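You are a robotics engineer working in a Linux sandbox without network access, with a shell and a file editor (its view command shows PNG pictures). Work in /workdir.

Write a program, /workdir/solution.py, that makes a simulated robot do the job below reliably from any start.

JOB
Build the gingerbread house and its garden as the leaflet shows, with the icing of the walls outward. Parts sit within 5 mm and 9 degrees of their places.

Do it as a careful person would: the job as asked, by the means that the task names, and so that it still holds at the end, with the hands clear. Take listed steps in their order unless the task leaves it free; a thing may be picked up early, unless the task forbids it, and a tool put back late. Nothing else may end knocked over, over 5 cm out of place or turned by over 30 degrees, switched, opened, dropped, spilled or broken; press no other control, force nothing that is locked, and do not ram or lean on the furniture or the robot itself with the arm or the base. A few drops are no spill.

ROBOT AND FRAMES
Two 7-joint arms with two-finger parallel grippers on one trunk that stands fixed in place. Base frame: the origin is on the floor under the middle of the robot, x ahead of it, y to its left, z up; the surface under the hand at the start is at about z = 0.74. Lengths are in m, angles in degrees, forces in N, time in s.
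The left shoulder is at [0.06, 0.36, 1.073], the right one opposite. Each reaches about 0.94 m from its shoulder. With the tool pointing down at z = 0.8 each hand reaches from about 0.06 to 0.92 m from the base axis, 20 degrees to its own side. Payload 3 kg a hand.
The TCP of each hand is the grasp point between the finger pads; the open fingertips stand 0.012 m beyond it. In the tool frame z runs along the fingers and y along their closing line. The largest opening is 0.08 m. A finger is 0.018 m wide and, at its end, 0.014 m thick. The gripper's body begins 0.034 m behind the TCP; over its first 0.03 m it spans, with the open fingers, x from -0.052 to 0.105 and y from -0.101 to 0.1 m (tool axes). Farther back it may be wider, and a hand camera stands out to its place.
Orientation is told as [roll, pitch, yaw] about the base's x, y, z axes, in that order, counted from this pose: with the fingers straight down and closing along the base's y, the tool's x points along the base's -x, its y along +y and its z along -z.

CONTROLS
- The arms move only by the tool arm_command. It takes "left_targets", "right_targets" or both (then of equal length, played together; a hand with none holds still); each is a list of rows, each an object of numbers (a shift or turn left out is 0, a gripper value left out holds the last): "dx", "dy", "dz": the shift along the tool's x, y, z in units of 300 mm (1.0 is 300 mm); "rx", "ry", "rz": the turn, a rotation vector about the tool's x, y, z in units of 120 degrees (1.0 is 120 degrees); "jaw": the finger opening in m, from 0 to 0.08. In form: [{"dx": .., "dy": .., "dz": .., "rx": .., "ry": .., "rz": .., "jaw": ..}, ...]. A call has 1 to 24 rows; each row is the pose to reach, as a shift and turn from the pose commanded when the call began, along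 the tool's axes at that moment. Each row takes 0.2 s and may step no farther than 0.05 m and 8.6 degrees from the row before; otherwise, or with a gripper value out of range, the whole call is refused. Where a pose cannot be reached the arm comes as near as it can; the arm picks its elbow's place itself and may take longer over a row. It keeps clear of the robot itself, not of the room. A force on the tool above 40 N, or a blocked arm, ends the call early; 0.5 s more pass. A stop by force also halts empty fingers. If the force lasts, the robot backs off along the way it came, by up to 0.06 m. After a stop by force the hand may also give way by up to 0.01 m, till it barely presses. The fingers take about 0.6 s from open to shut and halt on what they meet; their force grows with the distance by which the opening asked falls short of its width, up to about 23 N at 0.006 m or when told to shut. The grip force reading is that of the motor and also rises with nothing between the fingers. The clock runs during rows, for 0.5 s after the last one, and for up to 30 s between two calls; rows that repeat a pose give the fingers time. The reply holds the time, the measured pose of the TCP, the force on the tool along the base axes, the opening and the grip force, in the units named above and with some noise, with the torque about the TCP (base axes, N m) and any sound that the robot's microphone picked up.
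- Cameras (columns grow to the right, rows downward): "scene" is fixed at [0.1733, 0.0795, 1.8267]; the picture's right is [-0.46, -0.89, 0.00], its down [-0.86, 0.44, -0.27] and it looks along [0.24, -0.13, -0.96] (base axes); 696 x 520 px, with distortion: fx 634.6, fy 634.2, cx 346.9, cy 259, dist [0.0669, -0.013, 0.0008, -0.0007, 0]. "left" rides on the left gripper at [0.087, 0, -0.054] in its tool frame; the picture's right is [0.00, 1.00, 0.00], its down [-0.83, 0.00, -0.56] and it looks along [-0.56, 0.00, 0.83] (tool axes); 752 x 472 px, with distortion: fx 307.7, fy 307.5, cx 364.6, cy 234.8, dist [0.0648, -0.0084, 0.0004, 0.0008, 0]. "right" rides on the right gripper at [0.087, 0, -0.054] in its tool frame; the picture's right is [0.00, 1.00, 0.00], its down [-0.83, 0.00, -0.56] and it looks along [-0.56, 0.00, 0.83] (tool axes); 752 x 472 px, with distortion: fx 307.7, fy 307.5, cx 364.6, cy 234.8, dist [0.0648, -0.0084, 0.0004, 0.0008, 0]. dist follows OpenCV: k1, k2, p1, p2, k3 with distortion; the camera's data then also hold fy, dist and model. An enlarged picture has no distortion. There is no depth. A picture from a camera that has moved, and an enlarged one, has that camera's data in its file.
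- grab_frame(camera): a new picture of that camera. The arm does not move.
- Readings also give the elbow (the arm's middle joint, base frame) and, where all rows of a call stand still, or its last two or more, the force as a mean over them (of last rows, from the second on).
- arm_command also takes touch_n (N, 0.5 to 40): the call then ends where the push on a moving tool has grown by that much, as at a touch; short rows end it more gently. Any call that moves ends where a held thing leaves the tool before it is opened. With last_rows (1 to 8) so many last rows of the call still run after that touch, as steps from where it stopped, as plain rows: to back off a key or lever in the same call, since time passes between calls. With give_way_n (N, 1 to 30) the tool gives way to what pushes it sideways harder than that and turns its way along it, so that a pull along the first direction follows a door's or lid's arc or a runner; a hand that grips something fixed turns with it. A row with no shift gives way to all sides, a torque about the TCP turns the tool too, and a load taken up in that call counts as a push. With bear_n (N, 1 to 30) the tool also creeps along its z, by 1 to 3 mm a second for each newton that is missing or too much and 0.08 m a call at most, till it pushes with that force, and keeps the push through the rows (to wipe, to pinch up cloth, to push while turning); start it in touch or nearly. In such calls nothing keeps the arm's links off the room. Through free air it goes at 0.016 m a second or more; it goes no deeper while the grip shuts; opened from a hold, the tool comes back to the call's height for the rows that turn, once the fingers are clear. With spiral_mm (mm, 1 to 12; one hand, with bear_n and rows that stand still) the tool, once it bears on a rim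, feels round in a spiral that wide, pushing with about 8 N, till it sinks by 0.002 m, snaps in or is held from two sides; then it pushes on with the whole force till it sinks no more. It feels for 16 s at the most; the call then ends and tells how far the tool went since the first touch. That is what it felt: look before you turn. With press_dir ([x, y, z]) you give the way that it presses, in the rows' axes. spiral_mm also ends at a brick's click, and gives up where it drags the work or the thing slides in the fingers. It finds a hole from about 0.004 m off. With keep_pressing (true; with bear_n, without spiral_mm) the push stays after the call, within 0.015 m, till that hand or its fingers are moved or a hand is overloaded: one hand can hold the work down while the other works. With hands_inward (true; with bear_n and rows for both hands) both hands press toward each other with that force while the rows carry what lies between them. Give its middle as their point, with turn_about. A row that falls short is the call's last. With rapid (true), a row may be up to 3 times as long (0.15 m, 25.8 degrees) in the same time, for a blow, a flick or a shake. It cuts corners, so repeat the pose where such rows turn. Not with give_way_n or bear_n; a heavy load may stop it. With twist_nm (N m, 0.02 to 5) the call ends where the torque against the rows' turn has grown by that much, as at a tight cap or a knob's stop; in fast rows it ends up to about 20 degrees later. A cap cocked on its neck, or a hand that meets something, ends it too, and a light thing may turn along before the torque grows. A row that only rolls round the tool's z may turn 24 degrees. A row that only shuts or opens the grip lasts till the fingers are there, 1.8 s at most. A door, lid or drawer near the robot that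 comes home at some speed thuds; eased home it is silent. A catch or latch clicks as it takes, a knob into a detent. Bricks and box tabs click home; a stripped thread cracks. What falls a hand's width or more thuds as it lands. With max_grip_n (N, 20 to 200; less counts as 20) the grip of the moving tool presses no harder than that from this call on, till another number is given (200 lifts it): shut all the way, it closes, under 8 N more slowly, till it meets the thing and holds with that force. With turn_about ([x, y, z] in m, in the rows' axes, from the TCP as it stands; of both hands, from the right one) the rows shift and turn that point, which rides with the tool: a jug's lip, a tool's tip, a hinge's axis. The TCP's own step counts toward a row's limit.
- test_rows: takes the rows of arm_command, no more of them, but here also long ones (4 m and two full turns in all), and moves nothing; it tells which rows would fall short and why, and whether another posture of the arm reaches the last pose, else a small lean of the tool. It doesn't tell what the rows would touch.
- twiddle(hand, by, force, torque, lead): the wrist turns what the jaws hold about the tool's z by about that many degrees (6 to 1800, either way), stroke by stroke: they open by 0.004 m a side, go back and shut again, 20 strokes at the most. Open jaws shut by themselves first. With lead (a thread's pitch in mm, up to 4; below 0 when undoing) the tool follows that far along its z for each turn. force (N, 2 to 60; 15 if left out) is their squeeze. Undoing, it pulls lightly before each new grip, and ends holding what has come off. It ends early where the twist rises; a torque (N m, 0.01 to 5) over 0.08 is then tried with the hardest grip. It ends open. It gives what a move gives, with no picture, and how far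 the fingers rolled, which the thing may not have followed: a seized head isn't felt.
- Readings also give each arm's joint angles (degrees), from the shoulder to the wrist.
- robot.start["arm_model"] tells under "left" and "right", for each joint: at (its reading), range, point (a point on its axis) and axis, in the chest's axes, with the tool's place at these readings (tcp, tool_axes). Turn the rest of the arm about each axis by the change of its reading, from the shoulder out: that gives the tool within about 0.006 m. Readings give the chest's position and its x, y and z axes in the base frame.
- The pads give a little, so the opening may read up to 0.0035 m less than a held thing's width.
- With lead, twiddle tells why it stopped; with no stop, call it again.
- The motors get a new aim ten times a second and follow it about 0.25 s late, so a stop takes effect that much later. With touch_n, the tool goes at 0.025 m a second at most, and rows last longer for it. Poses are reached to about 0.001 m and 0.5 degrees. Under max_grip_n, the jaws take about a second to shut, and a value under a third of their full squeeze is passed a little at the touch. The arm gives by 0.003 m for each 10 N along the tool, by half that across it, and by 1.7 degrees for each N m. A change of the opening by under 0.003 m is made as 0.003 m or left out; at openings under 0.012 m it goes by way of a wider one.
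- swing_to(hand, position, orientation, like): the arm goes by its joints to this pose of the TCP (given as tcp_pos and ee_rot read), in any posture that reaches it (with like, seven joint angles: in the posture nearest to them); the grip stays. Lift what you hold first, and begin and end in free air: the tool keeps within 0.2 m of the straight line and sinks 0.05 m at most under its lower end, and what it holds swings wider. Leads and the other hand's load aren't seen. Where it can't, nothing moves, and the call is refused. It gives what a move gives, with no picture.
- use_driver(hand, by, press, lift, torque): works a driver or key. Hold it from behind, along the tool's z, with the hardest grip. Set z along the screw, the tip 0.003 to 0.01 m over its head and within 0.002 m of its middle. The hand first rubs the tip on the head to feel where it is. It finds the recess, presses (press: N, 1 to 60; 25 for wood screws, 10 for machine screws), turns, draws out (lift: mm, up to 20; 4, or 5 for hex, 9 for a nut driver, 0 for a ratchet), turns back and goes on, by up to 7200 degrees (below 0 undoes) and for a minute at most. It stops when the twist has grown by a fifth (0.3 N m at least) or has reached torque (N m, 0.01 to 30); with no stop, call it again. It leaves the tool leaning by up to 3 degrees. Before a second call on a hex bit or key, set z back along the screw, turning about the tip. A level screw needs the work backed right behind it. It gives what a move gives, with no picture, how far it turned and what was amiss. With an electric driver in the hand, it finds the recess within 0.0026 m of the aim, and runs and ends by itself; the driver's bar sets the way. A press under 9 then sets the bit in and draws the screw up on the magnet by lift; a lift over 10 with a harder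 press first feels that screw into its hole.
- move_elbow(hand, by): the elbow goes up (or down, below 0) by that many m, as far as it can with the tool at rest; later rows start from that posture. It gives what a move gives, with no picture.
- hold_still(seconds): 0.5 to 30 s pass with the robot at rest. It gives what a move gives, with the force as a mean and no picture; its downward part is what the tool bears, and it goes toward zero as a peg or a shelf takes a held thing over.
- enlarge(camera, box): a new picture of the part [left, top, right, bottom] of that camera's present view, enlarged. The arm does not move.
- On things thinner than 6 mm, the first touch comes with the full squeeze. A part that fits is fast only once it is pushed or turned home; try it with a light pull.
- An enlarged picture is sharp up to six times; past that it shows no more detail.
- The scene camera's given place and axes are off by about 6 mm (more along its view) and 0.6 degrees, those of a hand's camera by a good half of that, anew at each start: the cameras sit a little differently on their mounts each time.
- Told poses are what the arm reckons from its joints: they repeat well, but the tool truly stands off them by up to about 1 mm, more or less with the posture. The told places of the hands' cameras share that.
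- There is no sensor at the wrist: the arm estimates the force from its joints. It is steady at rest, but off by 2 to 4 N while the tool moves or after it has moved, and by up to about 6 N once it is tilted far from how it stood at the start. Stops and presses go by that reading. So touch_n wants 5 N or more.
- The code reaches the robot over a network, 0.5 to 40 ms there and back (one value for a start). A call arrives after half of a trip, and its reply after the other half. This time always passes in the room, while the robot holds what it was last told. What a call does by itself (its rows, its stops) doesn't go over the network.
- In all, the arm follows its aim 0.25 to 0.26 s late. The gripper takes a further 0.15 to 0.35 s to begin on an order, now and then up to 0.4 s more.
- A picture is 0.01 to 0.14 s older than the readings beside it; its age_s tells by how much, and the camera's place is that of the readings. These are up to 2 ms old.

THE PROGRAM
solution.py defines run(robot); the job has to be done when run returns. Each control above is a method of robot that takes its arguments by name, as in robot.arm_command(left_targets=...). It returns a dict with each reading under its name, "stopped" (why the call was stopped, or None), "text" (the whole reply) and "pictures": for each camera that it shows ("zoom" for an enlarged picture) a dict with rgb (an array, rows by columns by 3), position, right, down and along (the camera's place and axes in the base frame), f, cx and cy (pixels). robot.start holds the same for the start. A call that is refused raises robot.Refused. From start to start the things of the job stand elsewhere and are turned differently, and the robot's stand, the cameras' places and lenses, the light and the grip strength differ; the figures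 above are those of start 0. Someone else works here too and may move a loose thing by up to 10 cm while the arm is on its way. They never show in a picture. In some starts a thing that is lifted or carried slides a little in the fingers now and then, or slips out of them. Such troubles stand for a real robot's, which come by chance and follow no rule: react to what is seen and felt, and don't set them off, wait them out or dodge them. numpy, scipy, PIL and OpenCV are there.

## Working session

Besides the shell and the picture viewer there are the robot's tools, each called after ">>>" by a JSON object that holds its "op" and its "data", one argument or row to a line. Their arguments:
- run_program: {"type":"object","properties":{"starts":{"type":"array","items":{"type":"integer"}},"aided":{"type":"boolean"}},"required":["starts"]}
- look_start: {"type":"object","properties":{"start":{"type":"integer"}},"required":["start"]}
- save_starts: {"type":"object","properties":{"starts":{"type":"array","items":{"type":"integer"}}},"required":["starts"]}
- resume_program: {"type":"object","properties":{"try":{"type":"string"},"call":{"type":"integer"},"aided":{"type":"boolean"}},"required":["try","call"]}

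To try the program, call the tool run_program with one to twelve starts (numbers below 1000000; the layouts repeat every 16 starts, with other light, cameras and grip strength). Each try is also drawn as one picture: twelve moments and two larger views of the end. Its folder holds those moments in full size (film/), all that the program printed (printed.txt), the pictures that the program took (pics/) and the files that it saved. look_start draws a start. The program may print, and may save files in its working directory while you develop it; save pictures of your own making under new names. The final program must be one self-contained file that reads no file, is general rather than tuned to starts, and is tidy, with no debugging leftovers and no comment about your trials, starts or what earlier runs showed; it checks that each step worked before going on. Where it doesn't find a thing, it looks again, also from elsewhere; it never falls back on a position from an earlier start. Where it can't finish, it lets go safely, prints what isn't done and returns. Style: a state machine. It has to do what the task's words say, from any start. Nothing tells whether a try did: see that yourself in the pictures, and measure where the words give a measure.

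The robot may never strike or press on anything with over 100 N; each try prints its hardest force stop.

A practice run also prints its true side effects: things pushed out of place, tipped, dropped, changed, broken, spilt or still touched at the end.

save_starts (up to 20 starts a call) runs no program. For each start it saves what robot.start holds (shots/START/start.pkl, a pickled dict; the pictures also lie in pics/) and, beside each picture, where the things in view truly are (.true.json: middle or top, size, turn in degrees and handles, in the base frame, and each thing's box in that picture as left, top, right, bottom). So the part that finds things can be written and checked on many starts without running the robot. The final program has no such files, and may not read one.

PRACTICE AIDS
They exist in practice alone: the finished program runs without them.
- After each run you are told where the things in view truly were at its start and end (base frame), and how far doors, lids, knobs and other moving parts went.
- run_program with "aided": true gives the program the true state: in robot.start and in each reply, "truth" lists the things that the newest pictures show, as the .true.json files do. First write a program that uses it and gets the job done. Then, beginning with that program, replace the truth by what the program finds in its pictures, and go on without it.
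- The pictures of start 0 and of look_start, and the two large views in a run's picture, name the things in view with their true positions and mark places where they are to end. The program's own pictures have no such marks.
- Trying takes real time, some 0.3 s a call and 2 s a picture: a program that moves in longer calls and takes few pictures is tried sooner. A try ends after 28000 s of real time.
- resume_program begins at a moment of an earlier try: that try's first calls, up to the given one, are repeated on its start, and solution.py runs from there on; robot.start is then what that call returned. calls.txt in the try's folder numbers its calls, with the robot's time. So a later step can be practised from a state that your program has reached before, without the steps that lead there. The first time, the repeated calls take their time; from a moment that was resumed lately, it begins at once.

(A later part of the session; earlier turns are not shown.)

```bash
cd /workdir; cat dev/src/65_world.py
```

```text
# ---------------------------------------------------------------------------------------- world

class World:
    """What is believed about the things on the table, and the looks that keep the belief true."""

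    TABLE = ((150, 950), (-750, 750))
    OVERLOOKS = ((480, 240, 1120), (400, 300, 1200), (560, 200, 1180))
    GAUGE_VIEWS = ((0, 0), (45, 39), (-45, 44), (-135, 34), (-90, 4), (-90, 35), (90, 30))
    STANDING = (1.5, 1.5, 0.5, 1.5, 1.0, 1.5)

    def __init__(self, rig):
        self.rig, self.arms = rig, rig.arms
        self.base, self.rack, self.board = self.slabs = [Body(BASE), Body(RACK), Body(BOARD)]
        self.parts, self.leaflets, self.table = [], [], 740.0

    def scene(self, *without):
        return [body for body in self.slabs + self.parts if body.pose is not None and body not in without]

    def waiting(self):
        """The parts that are in sight, not held and not yet built in."""
        return [part for part in self.scene(*self.slabs, *(arm.load for arm in self.arms)) if part.step is None]

    def floor(self, points):
        return ground(points, self.slabs, self.table)

    def relief(self, *without, extra=()):
        beside = [] if self.rack.pose is None else [Body(NEIGHBOURS, self.rack.pose)]
        return Relief([*self.scene(*without), *self.leaflets, *beside, *extra], self.table)

    def planner(self, arm):
        return Planner(arm, self.relief(arm.load))

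    def nearest_arms(self, point):
        return self.arms if point[1] > self.base.centre[1] else self.arms[::-1]

    def shift(self, slab, pose):
        """Believes the slab to be at the pose, with all that stands in it."""
        for part in self.scene(*self.slabs):
            if part.slab is slab:
                part.pose = pose @ inverse(slab.pose) @ part.pose
        slab.pose = pose

    def park(self, arm):
        """Takes the arm out of the way, up and to its own side; the other one first if that is the only way."""
        for mover in (arm, arm.other, arm):
            rest = frame((350, 540 * mover.side, 1120), rz=20 * mover.side) @ DOWN
            if (norm(offset(mover.tool, rest)) < 20 or self.planner(mover).go(rest)) and mover is arm:
                return
        raise Setback(f"no free way for the {arm.name} arm")

    def bring(self, arm, tool, joints):
        """Travels with an arm, after taking the other one away if it stands in the way."""
        planner = self.planner(arm)
        if planner.slack(joints[None], True).any() or not planner.way(arm.joints, joints):
            self.park(arm.other)
        if not planner.visit([(tool, joints)]):
            self.park(arm.other)
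            if not planner.go(tool):
                raise Setback(f"no free way for the {arm.name} arm")

    def overlook(self):
        """Views from high above, and the rough poses of the base, the rack and the board in them."""
        views, known = [], self.base.pose is not None
        yaws = heading(self.base.pose[:3, 0]) + np.arange(-45, 46, 3) if known else range(0, 360, 3)
        for x, y, z in self.OVERLOOKS:
            for arm in self.arms:
                self.planner(arm).go(frame((x, y * arm.side, z), ry=20) @ DOWN)
            views += [arm.look() for arm in self.arms]
            base = match_template(views, WHITE, self.table + BASE_HEIGHT, slab_template(BASE), self.TABLE, 4, yaws)
            trays = match_template(views, WOOD | GINGER, self.table + TRAY_HEIGHT, slab_template(RACK), self.TABLE, 4,
                                   range(-180, 0, 3), 2)
            found = base + sorted(trays, key=lambda peak: -peak[1][1, 3])
            if min(score for score, _ in found) > (0.15 if known else 0.3):
                return views, [fit(Body(slab.shape, pose), views, [], SLIDING, (12, 6, 4)).pose
                               for slab, (_, pose) in zip(self.slabs, found)]
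        raise Setback("the base, the rack and the board were not all found")

    def recheck(self):
        """Looks whether the base, the rack or the board has been moved, and follows it.  Returns whether one has."""
        moves = [(slab, pose) for slab, pose in zip(self.slabs, self.overlook()[1])
                 if norm(offset(slab.pose, pose) / (6, 6, 20, 9, 9, 2.5)) > 1]
        for slab, pose in moves:
            self.shift(slab, pose)
        for slab, _ in moves:
            self.sweep(slab, self.waiting())
        return bool(moves)

    def gauge(self, arm):
        """Views of the empty base from several sides, each with the base's fit in it."""
        shots, planner = [], self.planner(arm)
        for yaw, slant in self.GAUGE_VIEWS:
            tool = planner.aimed(self.base.pose[:3, 3], 270, yaw * arm.side, slant)
            if len(shots) < 5 and planner.go(tool):
                view = arm.look()
                found = fit(self.base, [view], [], (10, 10, 8, 0.7, 0.7, 3), (12, 6, 3))
                found = fit(Body(BASE, found.pose), [view], [], FREE, (2, 1.5))
                if found.quality > 0.4:
                    shots.append((view, found))
        if len(shots) < 3:
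            raise Setback(f"the {arm.name} camera did not see the base well")
        return shots

    def survey(self):
        """Finds the slabs, calibrates the cameras on the base and then finds the leaflets and the parts."""
        self.parts = []
        views, (self.base.pose, self.rack.pose, self.board.pose) = self.overlook()
        views = dict(zip(views, itertools.cycle(self.arms)))
        back = moved(self.base.pose, BASE.corners)[:, 0].max()
        self.leaflets = [Body(LEAFLET, frame((back + 20, y, self.table), rz=-90)) for y in (-460, 0, 460)]
        shots = []
        for arm in self.arms[::-1]:
            self.park(arm.other)
            shots += [(arm, view, found) for view, found in self.gauge(arm)]
        mounts, shifts, self.base.pose = calibrate([(self.arms.index(arm), view.pose, found) for arm, view, found in shots],
                                                   self.base.pose)
        self.table = self.base.pose[2, 3] - BASE_HEIGHT
        self.rack.pose[2, 3] = self.board.pose[2, 3] = self.table + TRAY_HEIGHT
        views.update({view: arm for arm, view, _ in shots})
        for arm, mount, shift in zip(self.arms, mounts, shifts):
            whites = [view.tint(moved(found.pose, BASE.core * (1, 1, 0))) for by, view, found in shots if by is arm]
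            gain = 1 / np.median(whites, 0)
            arm.mount, arm.shift, arm.gain = arm.mount @ mount, arm.shift + shift, arm.gain * gain
            for view in (view for view, by in views.items() if by is arm):
                view.pose, view.rgb, view.maps = shifted(view.pose @ mount, shift), view.rgb * np.float32(gain), {}
        peaks = match_template(list(views), WHITE, self.table, leaflet_template, ((back - 40, 1000), (-700, 900)), 4,
                               range(-130, -50, 2), 2)
        self.leaflets = [Body(LEAFLET, pose) for score, pose in peaks if score > 0.55] or self.leaflets
        for slab, kit in ((self.rack, RACK_PARTS), (self.board, BOARD_PARTS)):
            self.parts += [Part(kind, None if home is None else slab, None if home is None else slab.pose @ home)
                           for kind, home in kit]
        self.sweep(self.rack, self.parts[:len(RACK_PARTS)])
        self.sweep(self.board, self.parts[len(RACK_PARTS):])

    def sweep(self, slab, parts, aside=(0, 0, 0)):
        """Looks over a slab, or beside it, from three sides, and finds the parts anew."""
        middle = slab.pose[:3, 3] + (-20, 25 * (slab is self.board), 0) + aside
        points = middle + box((-120, 0, 120), (-150, 0, 150), (25,))
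        views = self.views_of(points, self.scene(), 3, (320,), (5, 30), None)
        self.follow(slab, views, 0 if slab is not self.base else 1)
        self.locate(parts, views, middle)

    def locate(self, parts, views, middle):
        """Checks the parts against the views, and searches round the middle for those that are not where they were."""
        for part in parts:
            if part.pose is not None and sum(view.sees(part.marks, self.scene(part), 8).mean() for view in views) > 1.2:
                found = self.fit_part(part, views)
                if found.quality > (0.25 if part.slab else 0.5):
                    part.pose = found.pose
                else:
                    part.pose = part.slab = None
        area = np.r_[middle[:2] - 260, self.table + 3], np.r_[middle[:2] + 260, self.table + 80]
        for part in parts * 2:
            if part.pose is None:
                self.find(part, views, area)
        for part in parts:
            if part.pose is not None:
                self.face(part, views)

    def vacancies(self, kind):
        """The empty holes that are meant for parts of a kind, each as its slab and the pose of a part in it."""
        taken = [part.pose[:3, 3] for part in self.scene(*self.slabs) if part.kind is kind]
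        kits = (self.rack, RACK_PARTS), (self.board, BOARD_PARTS), (self.base, [step[:2] for step in STEPS])
        holes = [(slab, slab.pose @ home) for slab, kit in kits for owner, home in kit if owner is kind and kind.depth > 10]
        return [(slab, pose) for slab, pose in holes if all(norm(place - pose[:3, 3]) > 10 for place in taken)]

    def find(self, part, views, area):
        """Looks for a lost part in the empty holes that are meant for it, and then all over the area."""
        scene = self.scene()
        for slab, pose in self.vacancies(part.kind):
            found = self.fit_part(Part(part.kind, slab, pose), views)
            if found.quality > 0.55:
                part.pose, part.slab = found.pose, slab
                return
        for found in Search(part.shape, views, scene, self.floor).fits(area)[:3]:
            if found.quality > 0.55 and distance_to(scene, moved(found.pose, part.shape.centre)[None]) > 0:
                part.pose = found.pose
                part.pose = self.fit_part(part, views).pose
                part.slab = self.holder(part)
                return

    def holder(self, part):
        """The slab in which the part stands, or None."""
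        if part.kind.depth > 10 and part.pose[2, 2] > 0.97:
            for slab in self.slabs:
                foot = moved(inverse(slab.pose), part.foot)
                if foot[2] < -7 and (np.abs(foot[:2]) < slab.shape.corners[:, :2].max(0) - 8).all():
                    return slab
        return None

    def face(self, part, views):
        """Believes a wall to be turned round if the views show its icing on the other side."""
        if part.shape in (GABLE, WALL):
            front, back = (sum(view.icing(Body(part.shape, part.pose @ spin), self.scene(part)) for view in views)
                           for spin in part.shape.spins)
            if back > front + 15:
                part.pose = part.pose @ HALF_TURN

    def fit_part(self, part, views):
        """The fit of a part near where it is believed to be, standing in its hole or lying loose."""
        if part.slab is None:
            return refine(part.kind, part.pose, views, self.scene(part), self.floor)
        spread = self.STANDING if part.shape.colours[0] == GINGER else (1.5, 1.5, 0.7, 3, 3, 20)
        return fit(part, views, self.scene(part), spread, axes=part.mouth)

    def gather(self, views, count, middle, radius, distances, slants, worth, witness=None):
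        """Adds views of a place until there are count of them, each from the viewpoint that is then worth most.

        They are taken by the nearer arm if it can, or else by the witness, a planner for the arm that holds nothing.
        """
        for arm in [witness.arm] if witness else sorted(self.nearest_arms(middle), key=lambda arm: bool(arm.load)):
            if len(views) < count and not witness:
                self.park(arm.other)
            planner = witness or self.planner(arm)
            while len(views) < count and planner.visit(planner.viewpoints(middle, distances, slants, worth)):
                views.append(arm.look(middle if radius else None, radius))

    def views_of(self, points, scene, count, distances, slants, radius):
        """Views that show most of the points, from different sides."""
        views, middle = [], points.mean(0)

        def worth(camera):
            apart = min([angle(middle - camera.origin, middle - view.origin) for view in views], default=0)
            return 4 * camera.sees(points, scene, 8).mean() + 2 * ramp(apart, 0, 60)

        self.gather(views, count, middle, radius, distances, slants, worth)
        if len(views) < 2:
            raise Setback("a place cannot be looked at")
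        return views

    def study(self, part):
        """Close views of a part from different sides."""
        return self.views_of(part.marks, self.scene(part), 2, (210, 270), (15, 35, 50), part.shape.radius + 25)

    def examine(self, part, view, witness=None):
        """Two views, corrected by the base, that add most to what a given view tells about a part; and that view."""
        views, scene, point, told = [view] if view else [], self.scene(part) + self.leaflets, part.foot, {}

        def worth(camera):
            told.update({seen: seen.information(part, scene, point) for seen in views if seen not in told})
            known = np.diag([3.0, 3, 3, 6, 6, 6]) ** 2
            known = inverse(inverse(known) + sum(told.values()) + camera.information(part, scene, point))
            return -1.5 * np.log(np.diag(known) @ (1, 1, 0.4, 0.1, 0.1, 0.05 * (len(part.kind.spins) <= 2)))

        stations = ((300, 380, 460), (45, 57, 68)) if witness else ((230, 300), (20, 40, 58))
        self.gather(views, len(views) + 2, (part.centre + point) / 2, part.shape.radius + 45, *stations, worth, witness)
        for seen in views[bool(view):]:
            self.anchor(seen, point)
        return views[::-1]

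    def anchor(self, view, point):
        """Corrects the view's pose by the base as it shows round a point, and returns the correction."""
        found = fit(self.base, [view], self.scene(self.base), (1, 1, 0.7, 0.03, 0.03, 0.15), (3, 2, 1.5), frame(point))
        correction = self.base.pose @ inverse(found.pose)
        view.pose = correction @ view.pose
        return correction

    def follow(self, slab, views, least=1):
        """Follows a slab that was pushed a little, by more than least.  Returns whether the views show it there."""
        found = fit(slab, views, self.scene(slab), (5, 5, 0.7, 0.03, 0.03, 1.5), (10, 5, 2.5, 1.5))
        change, quality = offset(slab.pose, found.pose), found.quality if len(views) > 1 else found.last
        if quality > 0.4 and max(norm(change[:2]) / 2, abs(change[5]) / 0.8) > least:
            self.shift(slab, slab.pose @ frame((*change[:2], 0), rz=change[5]))
        return quality > 0.4

    def judge(self, part, views):
        """The fit of a part that should be built in."""
        if part.pegged:
            return fit_either(part, views, self.scene(part), (0.5, 0.5, 1, 1.5, 1.5, 3), (0.7, 0.7, 4, 6, 6, 10), 0.05, part.mouth)
        return fit_either(part, views, self.scene(part), (0.7, 0.7, 1, 0.8, 0.8, 1.2), (3, 3, 4, 5, 5, 6),
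                          0.2 if part.shape.radius < 20 else 0.08)

    def in_place(self, pose, step, strict):
        """Whether a part at the pose has done the step; strictly, with a margin for the errors of the eye."""
        place = self.base.pose @ step.goal
        shift, turn = difference(step.kind.shape, pose, place)
        return ((shift < 3.8 and turn < 6 if strict else shift < 5 and turn < 9)
                and (len(step.kind.spins) > 1 or pose[:3, 1] @ place[:3, 1] > 0))


class Strategy:
    """Decides by which arm and grip a part is moved, and where it is laid down in between if one grip will not do."""

    def __init__(self, world):
        self.world = world

    def goal(self, step):
        base = self.world.base
        return Target(base.pose @ shifted(step.goal, (step.aside, 0, 0)), base, step.kind.depth, step.kind.drops, step)

    def planners(self, part, relief):
        return [Planner(arm, relief) for arm in self.world.nearest_arms(part.centre)]

    @staticmethod
    def cheapest(planners, kind, pickings, target, bound=np.inf):
        """The best plan of the nearer arm, unless the other has a much better one; or None."""
        plan = planners[0].plan(kind, pickings, target, bound)
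        if not plan or plan.cost > 5:
            return planners[1].plan(kind, pickings, target, plan.cost - 1.5 if plan else bound) or plan
        return plan

    def direct(self, part, target):
        """The plan for bringing the part to the target with one grip, or None."""
        planners = self.planners(part, self.world.relief(part))
        return self.cheapest(planners, part.kind, planners[0].pickings(part), target)

    def shelves(self, part, rest, shun):
        """Targets at which the part could be set on the board, the roomiest first; shun is a part to keep away from."""
        board, others = self.world.board, [other for other in self.world.waiting() if other is not part]
        spots = moved(board.pose, box(range(-90, 91, 15), range(-120, 121, 15), (0,)))
        room = np.full(len(spots), 100.0)
        for other in others:
            tall = other is shun or other.marks[:, 2].max() > board.pose[2, 3] + 35
            room = np.minimum(room, norm(spots[:, None, :2] - other.marks[:, :2]).min(1) - 40 * tall)
        room -= norm(spots - board.centre) / 5
        relief, rest = self.world.relief(part), shifted(rest, -moved(rest, part.shape.centre) * (1, 1, 0))
        yaws, used = range(0, 360, 360 if len(part.kind.spins) > 2 and rest[2, 2] > 0.99 else 45), []
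        for spot in spots[np.argsort(-room)]:
            if len(used) < 4 and all(norm(spot - other) >= 55 for other in used):
                poses = np.array([frame(spot, rz=heading(board.pose[:3, 0]) + yaw) @ rest for yaw in yaws])
                points = moved(poses, part.shape.skin)
                fits = ((np.abs(moved(inverse(board.pose), points)[..., :2]) < (112, 147)).all((1, 2))
                        & (relief.clearance(points + 9 * UP) >= 8))
                used += [spot] * bool(fits.any())
                yield from map(Target, poses[fits])

    def detour(self, part, target, shun, bound):
        """The plan for setting the part down so that it is easy to bring to the target from there; or None.

        It is set on the board or, if it is pegged and due, stood in its own hole at another turn.
        Where no stage leads on at once, it may still be worth bringing the part out into the open.
        """
        planners, best = self.planners(part, self.world.relief(part)), None
        pickings = planners[0].pickings(part)
        dead_end = 30 if shun or (part.detours < 2 and not part.slab) else np.inf
        for rank, rest in enumerate([part.kind.rests[0], *part.kind.slants] if pickings else ()):
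            stages = list(self.shelves(part, rest, shun))
            if part.pegged and not shun and not part.slab:
                stages += [Target(target.pose @ frame(rz=yaw), target.slab, target.depth, target.drops)
                           for yaw in range(45, 360 // len(part.kind.spins), 45)]
            for stage in stages:
                plan = self.cheapest(planners, part.kind, pickings, stage, bound)
                if not plan or (best and bound < 30 and best.cost < plan.cost + 0.5 and not stage.slab
                                and norm(best.target.pose[:3, 3] - stage.pose[:3, 3]) > 50):
                    continue
                onward = planners[0].pickings(Part(part.kind, stage.slab, stage.pose))
                onward = self.cheapest(planners, part.kind, onward, target, bound - plan.cost)
                total = plan.cost + (onward.cost if onward else dead_end + 4 * rank)
                if total < bound:
                    bound, best = total, plan
            if best and bound < 30:
                break
        return best

    def relay(self, part, target):
        """The plans of two hands: one lifts a fallen plate and offers it upright, the other takes it on.  Or None."""
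        world, relief, relays = self.world, self.world.relief(part), []
        for giver in self.planners(part, relief):
            taker = Planner(giver.arm.other, relief)
            slab = world.rack if taker.arm.side > 0 else world.board
            for (hold, stances), yaw in itertools.product(giver.pickings(part), range(0, 360, 30)):
                pose = frame((*slab.centre[:2], world.table + 230), rz=yaw)
                tool = pose @ hold.tool
                if tool[1, 2] * taker.arm.side < 0.8 or tool[2, 0] > 0:
                    continue
                pick, posture = giver.best_stance(stances), giver.posture(tool)
                if pick and posture:
                    beside = Planner(taker.arm, Relief(hand_bodies(tool, hold.width), world.table))
                    if onward := taker.plan(part.kind, beside.pickings(Part(part.kind, slab, pose)), target):
                        cost = hold.cost + pick.cost + posture[0] / 2 + onward.cost
                        relays.append(Plan(cost, giver.arm, hold, pick, target, Relay(tool, posture[1], onward)))
        return min(relays, key=lambda plan: plan.cost, default=None)

    def within_reach(self, part, *without, extra=(), bound=11):
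        """Whether the part could be gripped, with some things taken away and others added."""
        planners = self.planners(part, self.world.relief(part, *without, extra=extra))
        return any(planner.best_stance(stances, bound - hold.cost)
                   for hold, stances in planners[0].pickings(part) for planner in planners)

    def obstacle(self, part):
        """The loose or pegged part that has to be moved before this one can be gripped or else shoved; or None."""
        near = sorted((other for other in self.world.waiting()
                       if other is not part and other.detours < 2 and other.slab is not self.world.rack),
                      key=lambda other: norm(other.centre - part.centre) + 100 * (other.kind is CANDY_CANE))[:5]
        for frees, counts in ((self.within_reach, (1, 2, 3)), (self.shove, (0, 1))):
            for group in itertools.chain(*(itertools.combinations(near, count) for count in counts)):
                if frees(part, *group):
                    return next((other for other in group if self.within_reach(other)), None)
        return None

    def shove(self, part, *without):
        """The arm, the stance and the shift by which shut fingers can push a part to where it can be gripped; or None.

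        The part is taken to slide on the ground, and to turn the more the farther off its middle it is pushed.
        """
        if part.slab:
            return None
        world, body, skin = self.world, moved(part.pose, part.shape.pieces[0]), moved(part.pose, part.shape.skin)
        around, relief = world.relief(*without), world.relief(part, *without)
        middle, inertia = np.r_[body.mean(0)[:2], world.floor(body.mean(0))], body[:, :2].var(0).sum() / 3
        front = min(middle[0], *(moved(slab.pose, slab.shape.corners)[:, 0].min() for slab in world.slabs))
        yaws = [heading(part.pose[:3, 2]) + yaw for yaw in range(0, 360, 90 if part.kind is SUGAR_STICK else 45)]
        yaws += [heading(slab.pose[:3, 0]) + yaw for slab in world.slabs for yaw in range(0, 360, 90)
                 if norm(slab.centre - middle) < 220 and part.kind is not SUGAR_STICK]
        pushes = []
        for yaw, aside in itertools.product(yaws, (0, 6, -6, 42, -42)):
            track = frame(middle, rz=yaw)
            met = moved(inverse(track), skin)
            met = met[np.abs(met[:, 1] - aside) < 9]
            if len(met) > 3:
                rear, lever = met[met[:, 0] < met[:, 0].min() + 1, :2].mean(0)
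                lever *= abs(lever) > 8
                tools = np.array([track @ frame((rear - 4 - half, aside, 14.2), rz=turn + flip) @ DOWN
                                  for half, turn in ((9, 0), (14.5, 90)) for flip in (0, 180)])
                pushes += [(track[:3, 0], lever, tools[free]) for free in [around.hand_clearance(tools, 0) >= 1.5] if free.any()]
        for distance, (way, lever, tools) in itertools.product((12, 24, 40, 60, 85, 115, 150), pushes):
            travel = np.linspace(0, distance, 8) / (lever ** 2 + inertia)
            poses = np.array([frame(middle + inertia * share * way, rz=-np.degrees(lever * share)) @ frame(-middle) @ part.pose
                              for share in travel])
            end = poses[-1] @ inverse(part.pose) @ frame(middle)
            if (abs(lever * travel[-1]) > 0.8 or end[0, 3] < front - 1 or abs(world.floor(end[:3, 3]) - middle[2]) > 1
                    or relief.clearance(moved(poses, part.shape.core) + UP, 0.6).min() <= 0):
                continue
            room = np.min([relief.hand_clearance(shifted(tools, share * way), 0) for share in np.linspace(0, distance + 4, 8)], 0)
            if room.max() >= 1.5 and self.within_reach(Part(part.kind, None, poses[-1]), part, *without, bound=9):
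                stances = [Stance(tightness(room[k]), tools[k], 0, 0, None) for k in np.argsort(-room)]
                for planner in self.planners(part, relief):
                    if stance := planner.best_stance(stances):
                        return Shove(planner.arm, stance, (distance + 4) * way, poses[-1])
        return None

    def endangered(self, step):
        """A loose part that would be hard to grip once the step is done, or None."""
        loose = [part for part in self.world.waiting() if not part.slab]
        built = Body(step.kind.shape, self.goal(step).pose)
        for part, bound in itertools.product(loose, (7, 11)):
            if (part.kind is not step.kind and not part.detours and norm(part.centre - built.centre) < 220
                    and not self.within_reach(part, *loose, extra=[built], bound=bound)
                    and self.within_reach(part, *loose, bound=bound)):
                return part
        return None
```

```bash
cd /workdir; cat dev/src/70_job.py
```

```text
# ------------------------------------------------------------------------------------------ job

State = Enum("State", "SURVEY NEXT CHOOSE SEARCH STUDY PLAN SHOVE PICK HAND_OVER CARRY ALIGN MEASURE SEAT RELEASE "
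                      "VERIFY INSPECT RECOVER LET_GO PARK DONE")


class Job:
    """The state machine.  Each state is a method that returns the next state or raises a Setback."""

    PATIENCE = 12
    SLIP_TURNS = (-32, -17, 17, 32)

    def __init__(self, robot):
        self.world = World(Rig(robot))
        self.strategy = Strategy(self.world)
        self.surveyed, self.inspections = False, 0
        # The present step: the part that it needs, and the part that is being moved for it.
        self.step, self.setbacks, self.searches, self.redone = None, 0, 0, 0
        self.needed = self.part = self.last_seen = None
        # The present move: its plan, where the part came from, and how it is being set down.
        self.route = self.origin = self.arm = self.wide = None
        self.stance = self.seat_pose = self.height = None
        self.drift, self.seatings, self.measures, self.short = np.eye(4), 0, 0, 0.0
        self.hold_doubted = self.witnessed = self.base_checked = False

    def run(self):
        state = State.SURVEY
        while state is not State.DONE:
            try:
                state = getattr(self, state.name.lower())()
            except Setback as setback:
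                print(f"{self.step.kind.name if self.step else 'table'}, {state.name.lower()}: {setback}")
                self.setbacks += 1
                following = State.RECOVER if self.setbacks < self.PATIENCE + 3 else State.LET_GO
                state = {State.LET_GO: State.PARK, State.PARK: State.DONE}.get(state, following)
        for step in self.steps_left():
            print(f"Not done: {step.kind.name}")

    def steps_left(self):
        return [step for step in STEPS if not any(part.step is step for part in self.world.parts)]

    def candidates(self):
        return [part for part in self.world.parts if part.kind is self.step.kind and part.step is None]

    @property
    def strict(self):
        """Whether a part that is only just within its bounds is still worth seating anew."""
        return self.redone < 2 and self.setbacks < 5

    # Finding out what to do.

    def survey(self):
        self.world.survey()
        self.surveyed = True
        return State.NEXT

    def next(self):
        left = self.steps_left()
        self.step, self.last_seen = left[0] if left else None, None
        self.setbacks = self.searches = self.redone = 0
        for arm in self.world.arms:
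            arm.mishaps = []
        return State.CHOOSE if left else State.INSPECT

    def choose(self):
        """Of the parts that would do for the step, takes the easiest; but first one that the step would wall in."""
        parts = [part for part in self.candidates() if part.pose is not None]
        if self.setbacks >= self.PATIENCE:
            return State.PARK
        if len(parts) < sum(step.kind is self.step.kind for step in self.steps_left()) and not (parts and self.searches):
            return State.SEARCH
        goal = self.strategy.goal(self.step)

        def effort(part):
            if norm(part.pose[:3, 3] - goal.pose[:3, 3]) < 45:
                return 0
            plan = self.strategy.direct(part, goal)
            return plan.cost if plan else 99 - part.centre[2] / 100

        self.needed = min(parts, key=effort) if len(parts) > 1 else parts[0]
        self.part = self.strategy.endangered(self.step) or self.needed
        return State.PLAN if self.part.slab is self.world.rack else State.STUDY

    def search(self):
        """Looks for the step's parts, first where one was last seen and then farther and farther from there."""
        world, from_rack = self.world, any(self.step.kind is kind for kind, _ in RACK_PARTS)
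        near = self.last_seen if self.last_seen is not None else (world.rack if from_rack else world.board).centre
        places = [(slab, np.array((x, 0, 0))) for slab in world.slabs for x in (0, 150, -150)]
        places += [(world.board, np.array((0, -170, 0))), (world.rack, np.array((0, 170, 0)))]
        places.sort(key=lambda place: norm(place[0].centre + place[1] - near) + norm(place[1]))
        slab, aside = places[self.searches % len(places)]
        self.searches += 1
        if self.searches == 2:
            world.recheck()
        world.sweep(slab, [part for part in world.parts if part in world.waiting() or part in self.candidates()], aside)
        if all(part.pose is None for part in self.candidates()):
            raise Setback("not found")
        return State.CHOOSE

    def study(self):
        """Looks closely at the chosen part, to know just how it lies."""
        part = self.part
        self.last_seen = part.centre
        views = self.world.study(part)
        found = self.world.fit_part(part, views)
        if found.quality > (0.35 if part.slab else 0.55):
            part.pose = found.pose
            self.world.face(part, views)
            return State.PLAN
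        self.setbacks += 0.5
        if self.world.recheck():
            return State.CHOOSE
        part.pose = part.slab = None
        return State.SEARCH

    def plan(self):
        """Plans to bring the part to its place, to set it down in a better way first or to clear what hinders it."""
        part, strategy, due = self.part, self.strategy, self.part is self.needed
        if due and self.world.in_place(part.pose, self.step, self.strict):
            part.slab, part.step = self.world.base, self.step
            return State.NEXT
        goal = strategy.goal(next(step for step in self.steps_left() if step.kind is part.kind))
        self.route = strategy.direct(part, goal) if due else None
        if due and not self.route and part.kind.rests is LYING_PLATE:
            self.route = strategy.relay(part, goal)
        elif part.detours < 5 and (not self.route or self.route.cost > 9):
            bound = self.route.cost + 1 if self.route else np.inf
            self.route = strategy.detour(part, goal, None if due else self.needed, bound) or self.route
        if self.route:
            return State.PICK
        if not due:
            part.detours += 1
            return State.CHOOSE
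        if strategy.within_reach(part):
            raise Setback("no grip would bring the part to its place")
        self.part = strategy.obstacle(part) or part
        return State.SHOVE if self.part is part else State.STUDY

    # Moving a part.

    def approach(self, arm, stance, opening):
        """Brings the hand over the part and looks at it once more.  Returns the tool's pose for it, None if it is gone."""
        world, part = self.world, self.part
        self.arm, self.wide, self.height, self.last_seen = arm, opening, None, part.centre
        arm.mishaps.append(stance.tool)
        arm.grip(opening)
        above = raised(backed_off(stance.tool), 35)
        joints = arm.chain.follow(stance.joints, above)
        world.bring(arm, above, stance.joints if joints is None else joints)
        view = arm.look(part.centre, part.shape.radius + 15)
        found = fit(part, [view], world.scene(part), (1, 1, 0.3, 0.3, 0.3, 1), (4, 2.5, 1.5), frame(part.centre))
        if found.quality < 0.4 and view.fill(part, world.scene(part))[1] > 0.25:
            self.setbacks += 1
            return None
        return shifted(stance.tool, (found.quality > 0.4) * (moved(found.pose, part.shape.centre) - part.centre))

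    def shove(self):
        """Pushes a part that lies too tight for the fingers to where there is room."""
        shove = self.strategy.shove(self.part)
        if not shove:
            raise Setback("no grip would do")
        arm, tool = shove.arm, self.approach(shove.arm, shove.stance, 0)
        if tool is not None:
            arm.move(raised(tool, 18), 5, touch=10)
            arm.move(tool, 2.5, touch=7)
            arm.glide(shifted(tool, shove.shift), 4, touch=7)
            if norm((arm.tool - tool)[:3, 3]) > norm(shove.shift) / 2:
                self.part.pose = shove.outcome
            arm.move(shifted(arm.tool, -3 * unit(shove.shift)), 3)
            arm.move(raised(arm.tool, 45), 5)
            self.setbacks += 1
        return State.STUDY if self.setbacks < self.PATIENCE else State.PARK

    def grasp(self, arm, hold):
        """Closes the fingers on the part, which then is the arm's load."""
        part = self.part
        arm.pinch(hold.width)
        if not (arm.gripping() and -5.5 < arm.opening - hold.width < 2.5 and arm.opening > 2):
            raise Setback(f"the fingers closed to {arm.opening:.0f} mm")
        part.shape = part.kind.shape.squashed(hold.tool[:3, 1], min((arm.opening + 0.3 + arm.squeeze / 50) / hold.width, 1))
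        arm.load, arm.held, self.seatings, self.drift = part, inverse(hold.tool), 0, np.eye(4)

    def pick(self):
        """Grips the part and lifts it."""
        part, (_, arm, hold, stance, target, relay) = self.part, self.route
        tool = self.approach(arm, stance, hold.width + 2 * stance.gap)
        if tool is None:
            return State.STUDY if self.setbacks < self.PATIENCE else State.PARK
        arm.move(backed_off(tool), 5, touch=10)
        arm.move(tool, 2.5, touch=8)
        self.grasp(arm, hold)
        arm.mishaps.pop()
        self.hold_doubted, self.base_checked = part.pegged and target.depth > 0, False
        self.origin = Target(part.pose, part.slab, part.kind.depth * bool(part.slab), RETURN_DROPS)
        way, part.slab = part.pose[:3, 2] if self.origin.depth else UP, None
        arm.move(shifted(arm.tool, way * 25), 4)
        return State.HAND_OVER if relay else State.CARRY

    def hand_over(self):
        """Holds the part upright in the air, and takes it over from above with the other hand."""
        world, part, giver, (offer, posture, onward) = self.world, self.part, self.arm, self.route.relay
        taker, tool, wide = onward.arm, onward.pick.tool, onward.hold.width + 28
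        self.seatings += 2
        self.check_hold()
        world.park(taker)
        world.bring(giver, offer, posture)
        self.check_hold()
        taker.grip(wide)
        joints = taker.chain.follow(onward.pick.joints, raised(tool, 200))
        if joints is None or not world.planner(taker).visit([(raised(tool, 200), joints)]):
            raise Setback("the hands cannot meet")
        try:
            taker.move(raised(tool, 50), 15)
            taker.move(tool, 2.5, touch=8)
            self.grasp(taker, onward.hold)
        except Setback:
            taker.grip(wide)
            taker.move(raised(tool, 200))
            raise
        slab, pose = world.vacancies(part.kind)[0]
        self.arm, self.route, self.origin = taker, onward, Target(pose, slab, part.kind.depth, RETURN_DROPS)
        giver.load, self.hold_doubted = None, True
        giver.grip(self.wide)
        giver.move(giver.tool @ frame((0, 0, -60)), 5)
        taker.move(raised(taker.tool, 150))
        return State.CARRY

    def check_hold(self):
        if not self.arm.gripping():
            raise Setback("the part slipped out of the fingers")
        self.part.pose = self.drift @ self.arm.tool @ self.arm.held
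        self.last_seen = self.part.centre

    def tool_at(self, height, askew=False):
        """Where the tool has to be told to go for the held part to stand at a height over its place."""
        middle = frame(self.seat_pose[:3, 3])
        pose = raised(middle @ frame(rz=askew * self.route.target.turn) @ inverse(middle) @ self.seat_pose, height)
        return inverse(self.drift) @ pose @ inverse(self.arm.held)

    def carry(self):
        """Brings the part over its place, to where it hangs clear of all round it."""
        world, arm, part, target = self.world, self.arm, self.part, self.route.target
        self.drift, self.measures, self.witnessed = np.eye(4), 0, False
        self.check_hold()
        planner = world.planner(arm)
        self.stance = planner.best_stance(planner.placings(part.kind, inverse(arm.held), self.route.hold.width, target))
        if not self.stance:
            self.seatings += 5
            raise Setback("the part cannot be set down with this grip")
        self.seat_pose, self.wide = self.stance.tool @ arm.held, self.route.hold.width + 2 * self.stance.gap
        heights = np.arange(target.depth + 12, 150, 4)
        poses = np.array([self.tool_at(height, True) @ arm.held for height in heights])
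        self.height = heights[np.argmax(planner.relief.clearance(moved(poses, part.kind.shape.skin)) >= 7)]
        above = self.tool_at(self.height, True)
        self.seatings += 2
        arm.mishaps.append(self.stance.tool)
        if norm(offset(arm.tool, above)) < 25:
            arm.move(above, 4, touch=10)
        else:
            joints = arm.chain.follow(self.stance.joints, above)
            world.bring(arm, above, self.stance.joints if joints is None else joints)
        arm.mishaps.pop()
        self.seatings -= 2
        return State.ALIGN

    # Setting a part down.

    def look_at_place(self):
        """The view from the hand.  On the base, it tells how far the hand truly stands off its told pose."""
        world, view, before = self.world, self.arm.look(), self.world.base.pose
        if self.route.target.slab is world.base and angle(view.origin - self.route.target.mouth, UP) < 70:
            if world.follow(world.base, [view]):
                self.seat_pose = world.base.pose @ inverse(before) @ self.seat_pose
                self.drift = world.anchor(view, self.seat_pose[:3, 3])
            elif not self.base_checked:
                self.base_checked = not world.recheck()
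                raise Setback("the base was not seen in its place")
        return view

    def looks_at_place(self):
        """The same, after the view of the other hand if that still stands by as a witness."""
        views = [self.look_at_place()]
        if self.witnessed:
            place = moved(self.seat_pose, self.part.shape.centre)
            views.insert(0, self.arm.other.look(place, self.part.shape.radius + 55))
            self.world.anchor(views[0], place)
        return views

    def has_turned(self, views, margin):
        """Whether the views show the part to have turned in the fingers, as clearly as the margin asks."""
        self.check_hold()
        part, tool, scene = self.part, self.drift @ self.arm.tool, self.world.scene(self.part)
        believed = fit(part, views, scene, (0.5, 0.4, 0.5, 0.4, 0.6, 0.4), (2.5, 1.5), tool)
        rival = max((fit(Body(part.shape, tool @ frame(ry=turn) @ self.arm.held), views, scene, (1, 0.3, 1, 0.4, 4, 0.4),
                         (5, 3, 1.5), tool) for turn in self.SLIP_TURNS), key=lambda found: found.quality * found.support)
        return (rival.quality > believed.quality + margin and rival.support > (1 + margin) * believed.support + 20 * margin
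                and difference(part.kind.shape, rival.pose, part.pose)[1] > 8)

    def align(self):
        """Checks the part against its place, and lowers it to just over the mouth."""
        depth = self.route.target.depth
        self.check_hold()
        if (self.has_turned([self.look_at_place()], 0.2 if self.measures else 0.08) or self.hold_doubted) and self.measures < 2:
            return State.MEASURE
        if self.height < depth + 25:
            return State.SEAT
        self.arm.move(self.tool_at(self.height - 4, True), 3, touch=8)
        self.height = depth + 12
        self.arm.move(self.tool_at(self.height, True), 2.5, touch=7)
        return State.ALIGN

    def measure(self):
        """Finds how the part sits in the fingers, with the other hand's camera looking at it from the side."""
        world, arm, part = self.world, self.arm, self.part
        self.height = max(self.height, self.route.target.depth + 32)
        arm.move(self.tool_at(self.height, True), 5, touch=10)
        view = self.look_at_place()
        self.check_hold()
        witness, tool = world.planner(arm.other), self.drift @ arm.tool
        witness.others = np.array([arm.joints, self.stance.joints])
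        views = world.examine(part, view, witness)
        guesses = [(0, part.pose), (0.06, raised(part.pose, -7))]
        guesses += [(0.08, tool @ frame(ry=turn) @ arm.held) for turn in self.SLIP_TURNS]
        spread = np.array([2, 0.6, 2, 2.5, 5, 2.5]) * (1 if len(views) > 1 else 0.3)
        fits = [(fit(Body(part.shape, pose), views, world.scene(part), spread, (6, 4, 2.5, 1.5), tool), doubt)
                for doubt, pose in guesses]
        found = max(fits, key=lambda pair: pair[0].quality - pair[1])[0]
        if found.quality > 0.35:
            arm.held = inverse(tool) @ found.pose
        self.hold_doubted, self.witnessed, self.measures = False, len(views) > 1, self.measures + 1
        return State.ALIGN

    def seat(self):
        """Lowers the part gently into its place; after two misses, each time a little to another side."""
        arm, target, drop = self.arm, self.route.target, self.stance.drop
        self.seatings += 1
        if self.seatings > 2:
            self.drift = shifted(self.drift, 1.4 * frame(rz=120 * self.seatings)[:3, 0])
        self.hold_doubted = True
        if target.turn:
            arm.move(self.tool_at(self.height - 2), 2, touch=10)
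        arm.move(self.tool_at(max(target.depth, drop) + 5), 2, touch=7)
        goal = self.tool_at(drop)
        if not arm.glide(goal, 1.5, 7, self.tool_at(max(target.depth, drop) + 3)) and arm.tool[2, 3] > goal[2, 3] + 2:
            arm.glide(goal, 1.0, 9)
        self.check_hold()
        self.short = arm.tool[2, 3] - goal[2, 3]
        if self.short > np.clip(target.depth - 5.5 - drop, 2.5 if target.slab else 7, 8):
            raise Setback(f"the part was held up {self.short:.0f} mm over its place")
        if target.depth and self.seatings < 4 and self.has_turned(self.looks_at_place(), 0.2):
            raise Setback("the part has turned in the fingers")
        return State.RELEASE

    def open_and_rise(self):
        arm = self.arm
        if arm.load:
            arm.load.shape, arm.load = arm.load.kind.shape, None
        arm.grip(self.wide)
        arm.move(backed_off(arm.tool), 5)
        arm.move(raised(arm.tool, 35), 10)

    def release(self):
        part, target = self.part, self.route.target
        part.pose, part.slab, part.detours = self.seat_pose, target.slab, part.detours + (not target.step)
        self.open_and_rise()
        return State.VERIFY if target.step else State.CHOOSE

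    def verify(self):
        """Checks that the part sits in its place: from the hands as they stand and, in any doubt, from the side."""
        world, part = self.world, self.part
        views = self.looks_at_place()
        part.pose = shifted(self.seat_pose, -self.step.aside * world.base.pose[:3, 0])
        found, bar = world.judge(part, views), 0.6
        if found.quality < bar or self.short > 2 or not world.in_place(found.pose, self.step, True):
            found = world.judge(part, world.examine(part, views[-1]))
            bar = 0.2 if part.kind.depth > 10 and self.short <= 2 else 0.45
        if found.quality < bar or not world.in_place(found.pose, self.step, self.strict):
            self.redone += 1
            self.condemn(part, found)
            raise Setback("the part does not sit in its place")
        part.pose, part.step = found.pose, self.step
        return State.NEXT

    def condemn(self, part, found):
        """Takes back the belief that the part is built in."""
        near = norm(found.pose[:3, 3] - part.pose[:3, 3]) < 12 and part.kind.depth > 10
        part.pose, part.slab, part.step = found.pose if found.quality > 0.4 else None, part.slab if near else None, None

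    def inspect(self):
        """Looks over the whole house, and does again what is no longer in its place."""
        world = self.world
        self.inspections += 1
        if self.inspections > 3:
            return State.PARK
        points = np.vstack([part.marks[::8] for part in world.parts])
        views = world.views_of(points, world.scene(), 4, (300,), (30, 50), None)
        if not world.follow(world.base, views) and world.recheck():
            return State.INSPECT
        for view in views:
            world.anchor(view, world.base.centre)
        for part in world.parts:
            found = world.judge(part, views)
            if found.quality < 0.45 or not world.in_place(found.pose, part.step, False):
                closer = world.examine(part, None)
                found = world.judge(part, closer)
                missing = any(fill < 0.4 and shown > 0.3 for fill, shown in (view.fill(part, world.scene(part))
                                                                             for view in closer))
                if missing or (found.quality > 0.5 and not world.in_place(found.pose, part.step, False)):
                    print(f"{part.kind.name}: no longer in its place")
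                    self.condemn(part, found)
        return State.NEXT if self.steps_left() else State.PARK

    # When things go wrong, and at the end.

    def recover(self):
        """After a setback: tries again with the part if it is still held, or puts it back; else begins the step anew."""
        arm = self.arm
        if not self.surveyed:
            return State.SURVEY if self.setbacks < 3 else State.PARK
        if arm and arm.load and arm.gripping():
            if self.height and norm((arm.tool @ arm.held - self.seat_pose)[:2, 3]) < 15:
                arm.move(raised(arm.tool, max(self.tool_at(self.height)[2, 3] - arm.tool[2, 3], 0)), 3)
            if self.route.target is not self.origin and (self.seatings >= 5 or self.setbacks >= self.PATIENCE):
                arm.mishaps.append(self.route.pick.tool)
                self.route, self.seatings = self.route._replace(target=self.origin, relay=None), 0
            return State.HAND_OVER if self.route.relay else State.CARRY
        if arm and arm.load:
            self.part.pose = None
        if arm and (arm.load or arm.tool[2, 3] < self.world.table + 160):
            self.open_and_rise()
        return State.CHOOSE if self.step else State.INSPECT

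    def let_go(self):
        """Lowers what is still held until it touches something, and leaves it there."""
        if self.arm and self.arm.load:
            self.arm.glide(raised(self.arm.tool, self.world.table + 15 - self.arm.tool[2, 3]), 3, touch=6)
            self.open_and_rise()
        return State.PARK

    def park(self):
        for arm in self.world.arms:
            self.world.park(arm)
        return State.DONE


def run(robot):
    Job(robot).run()
```

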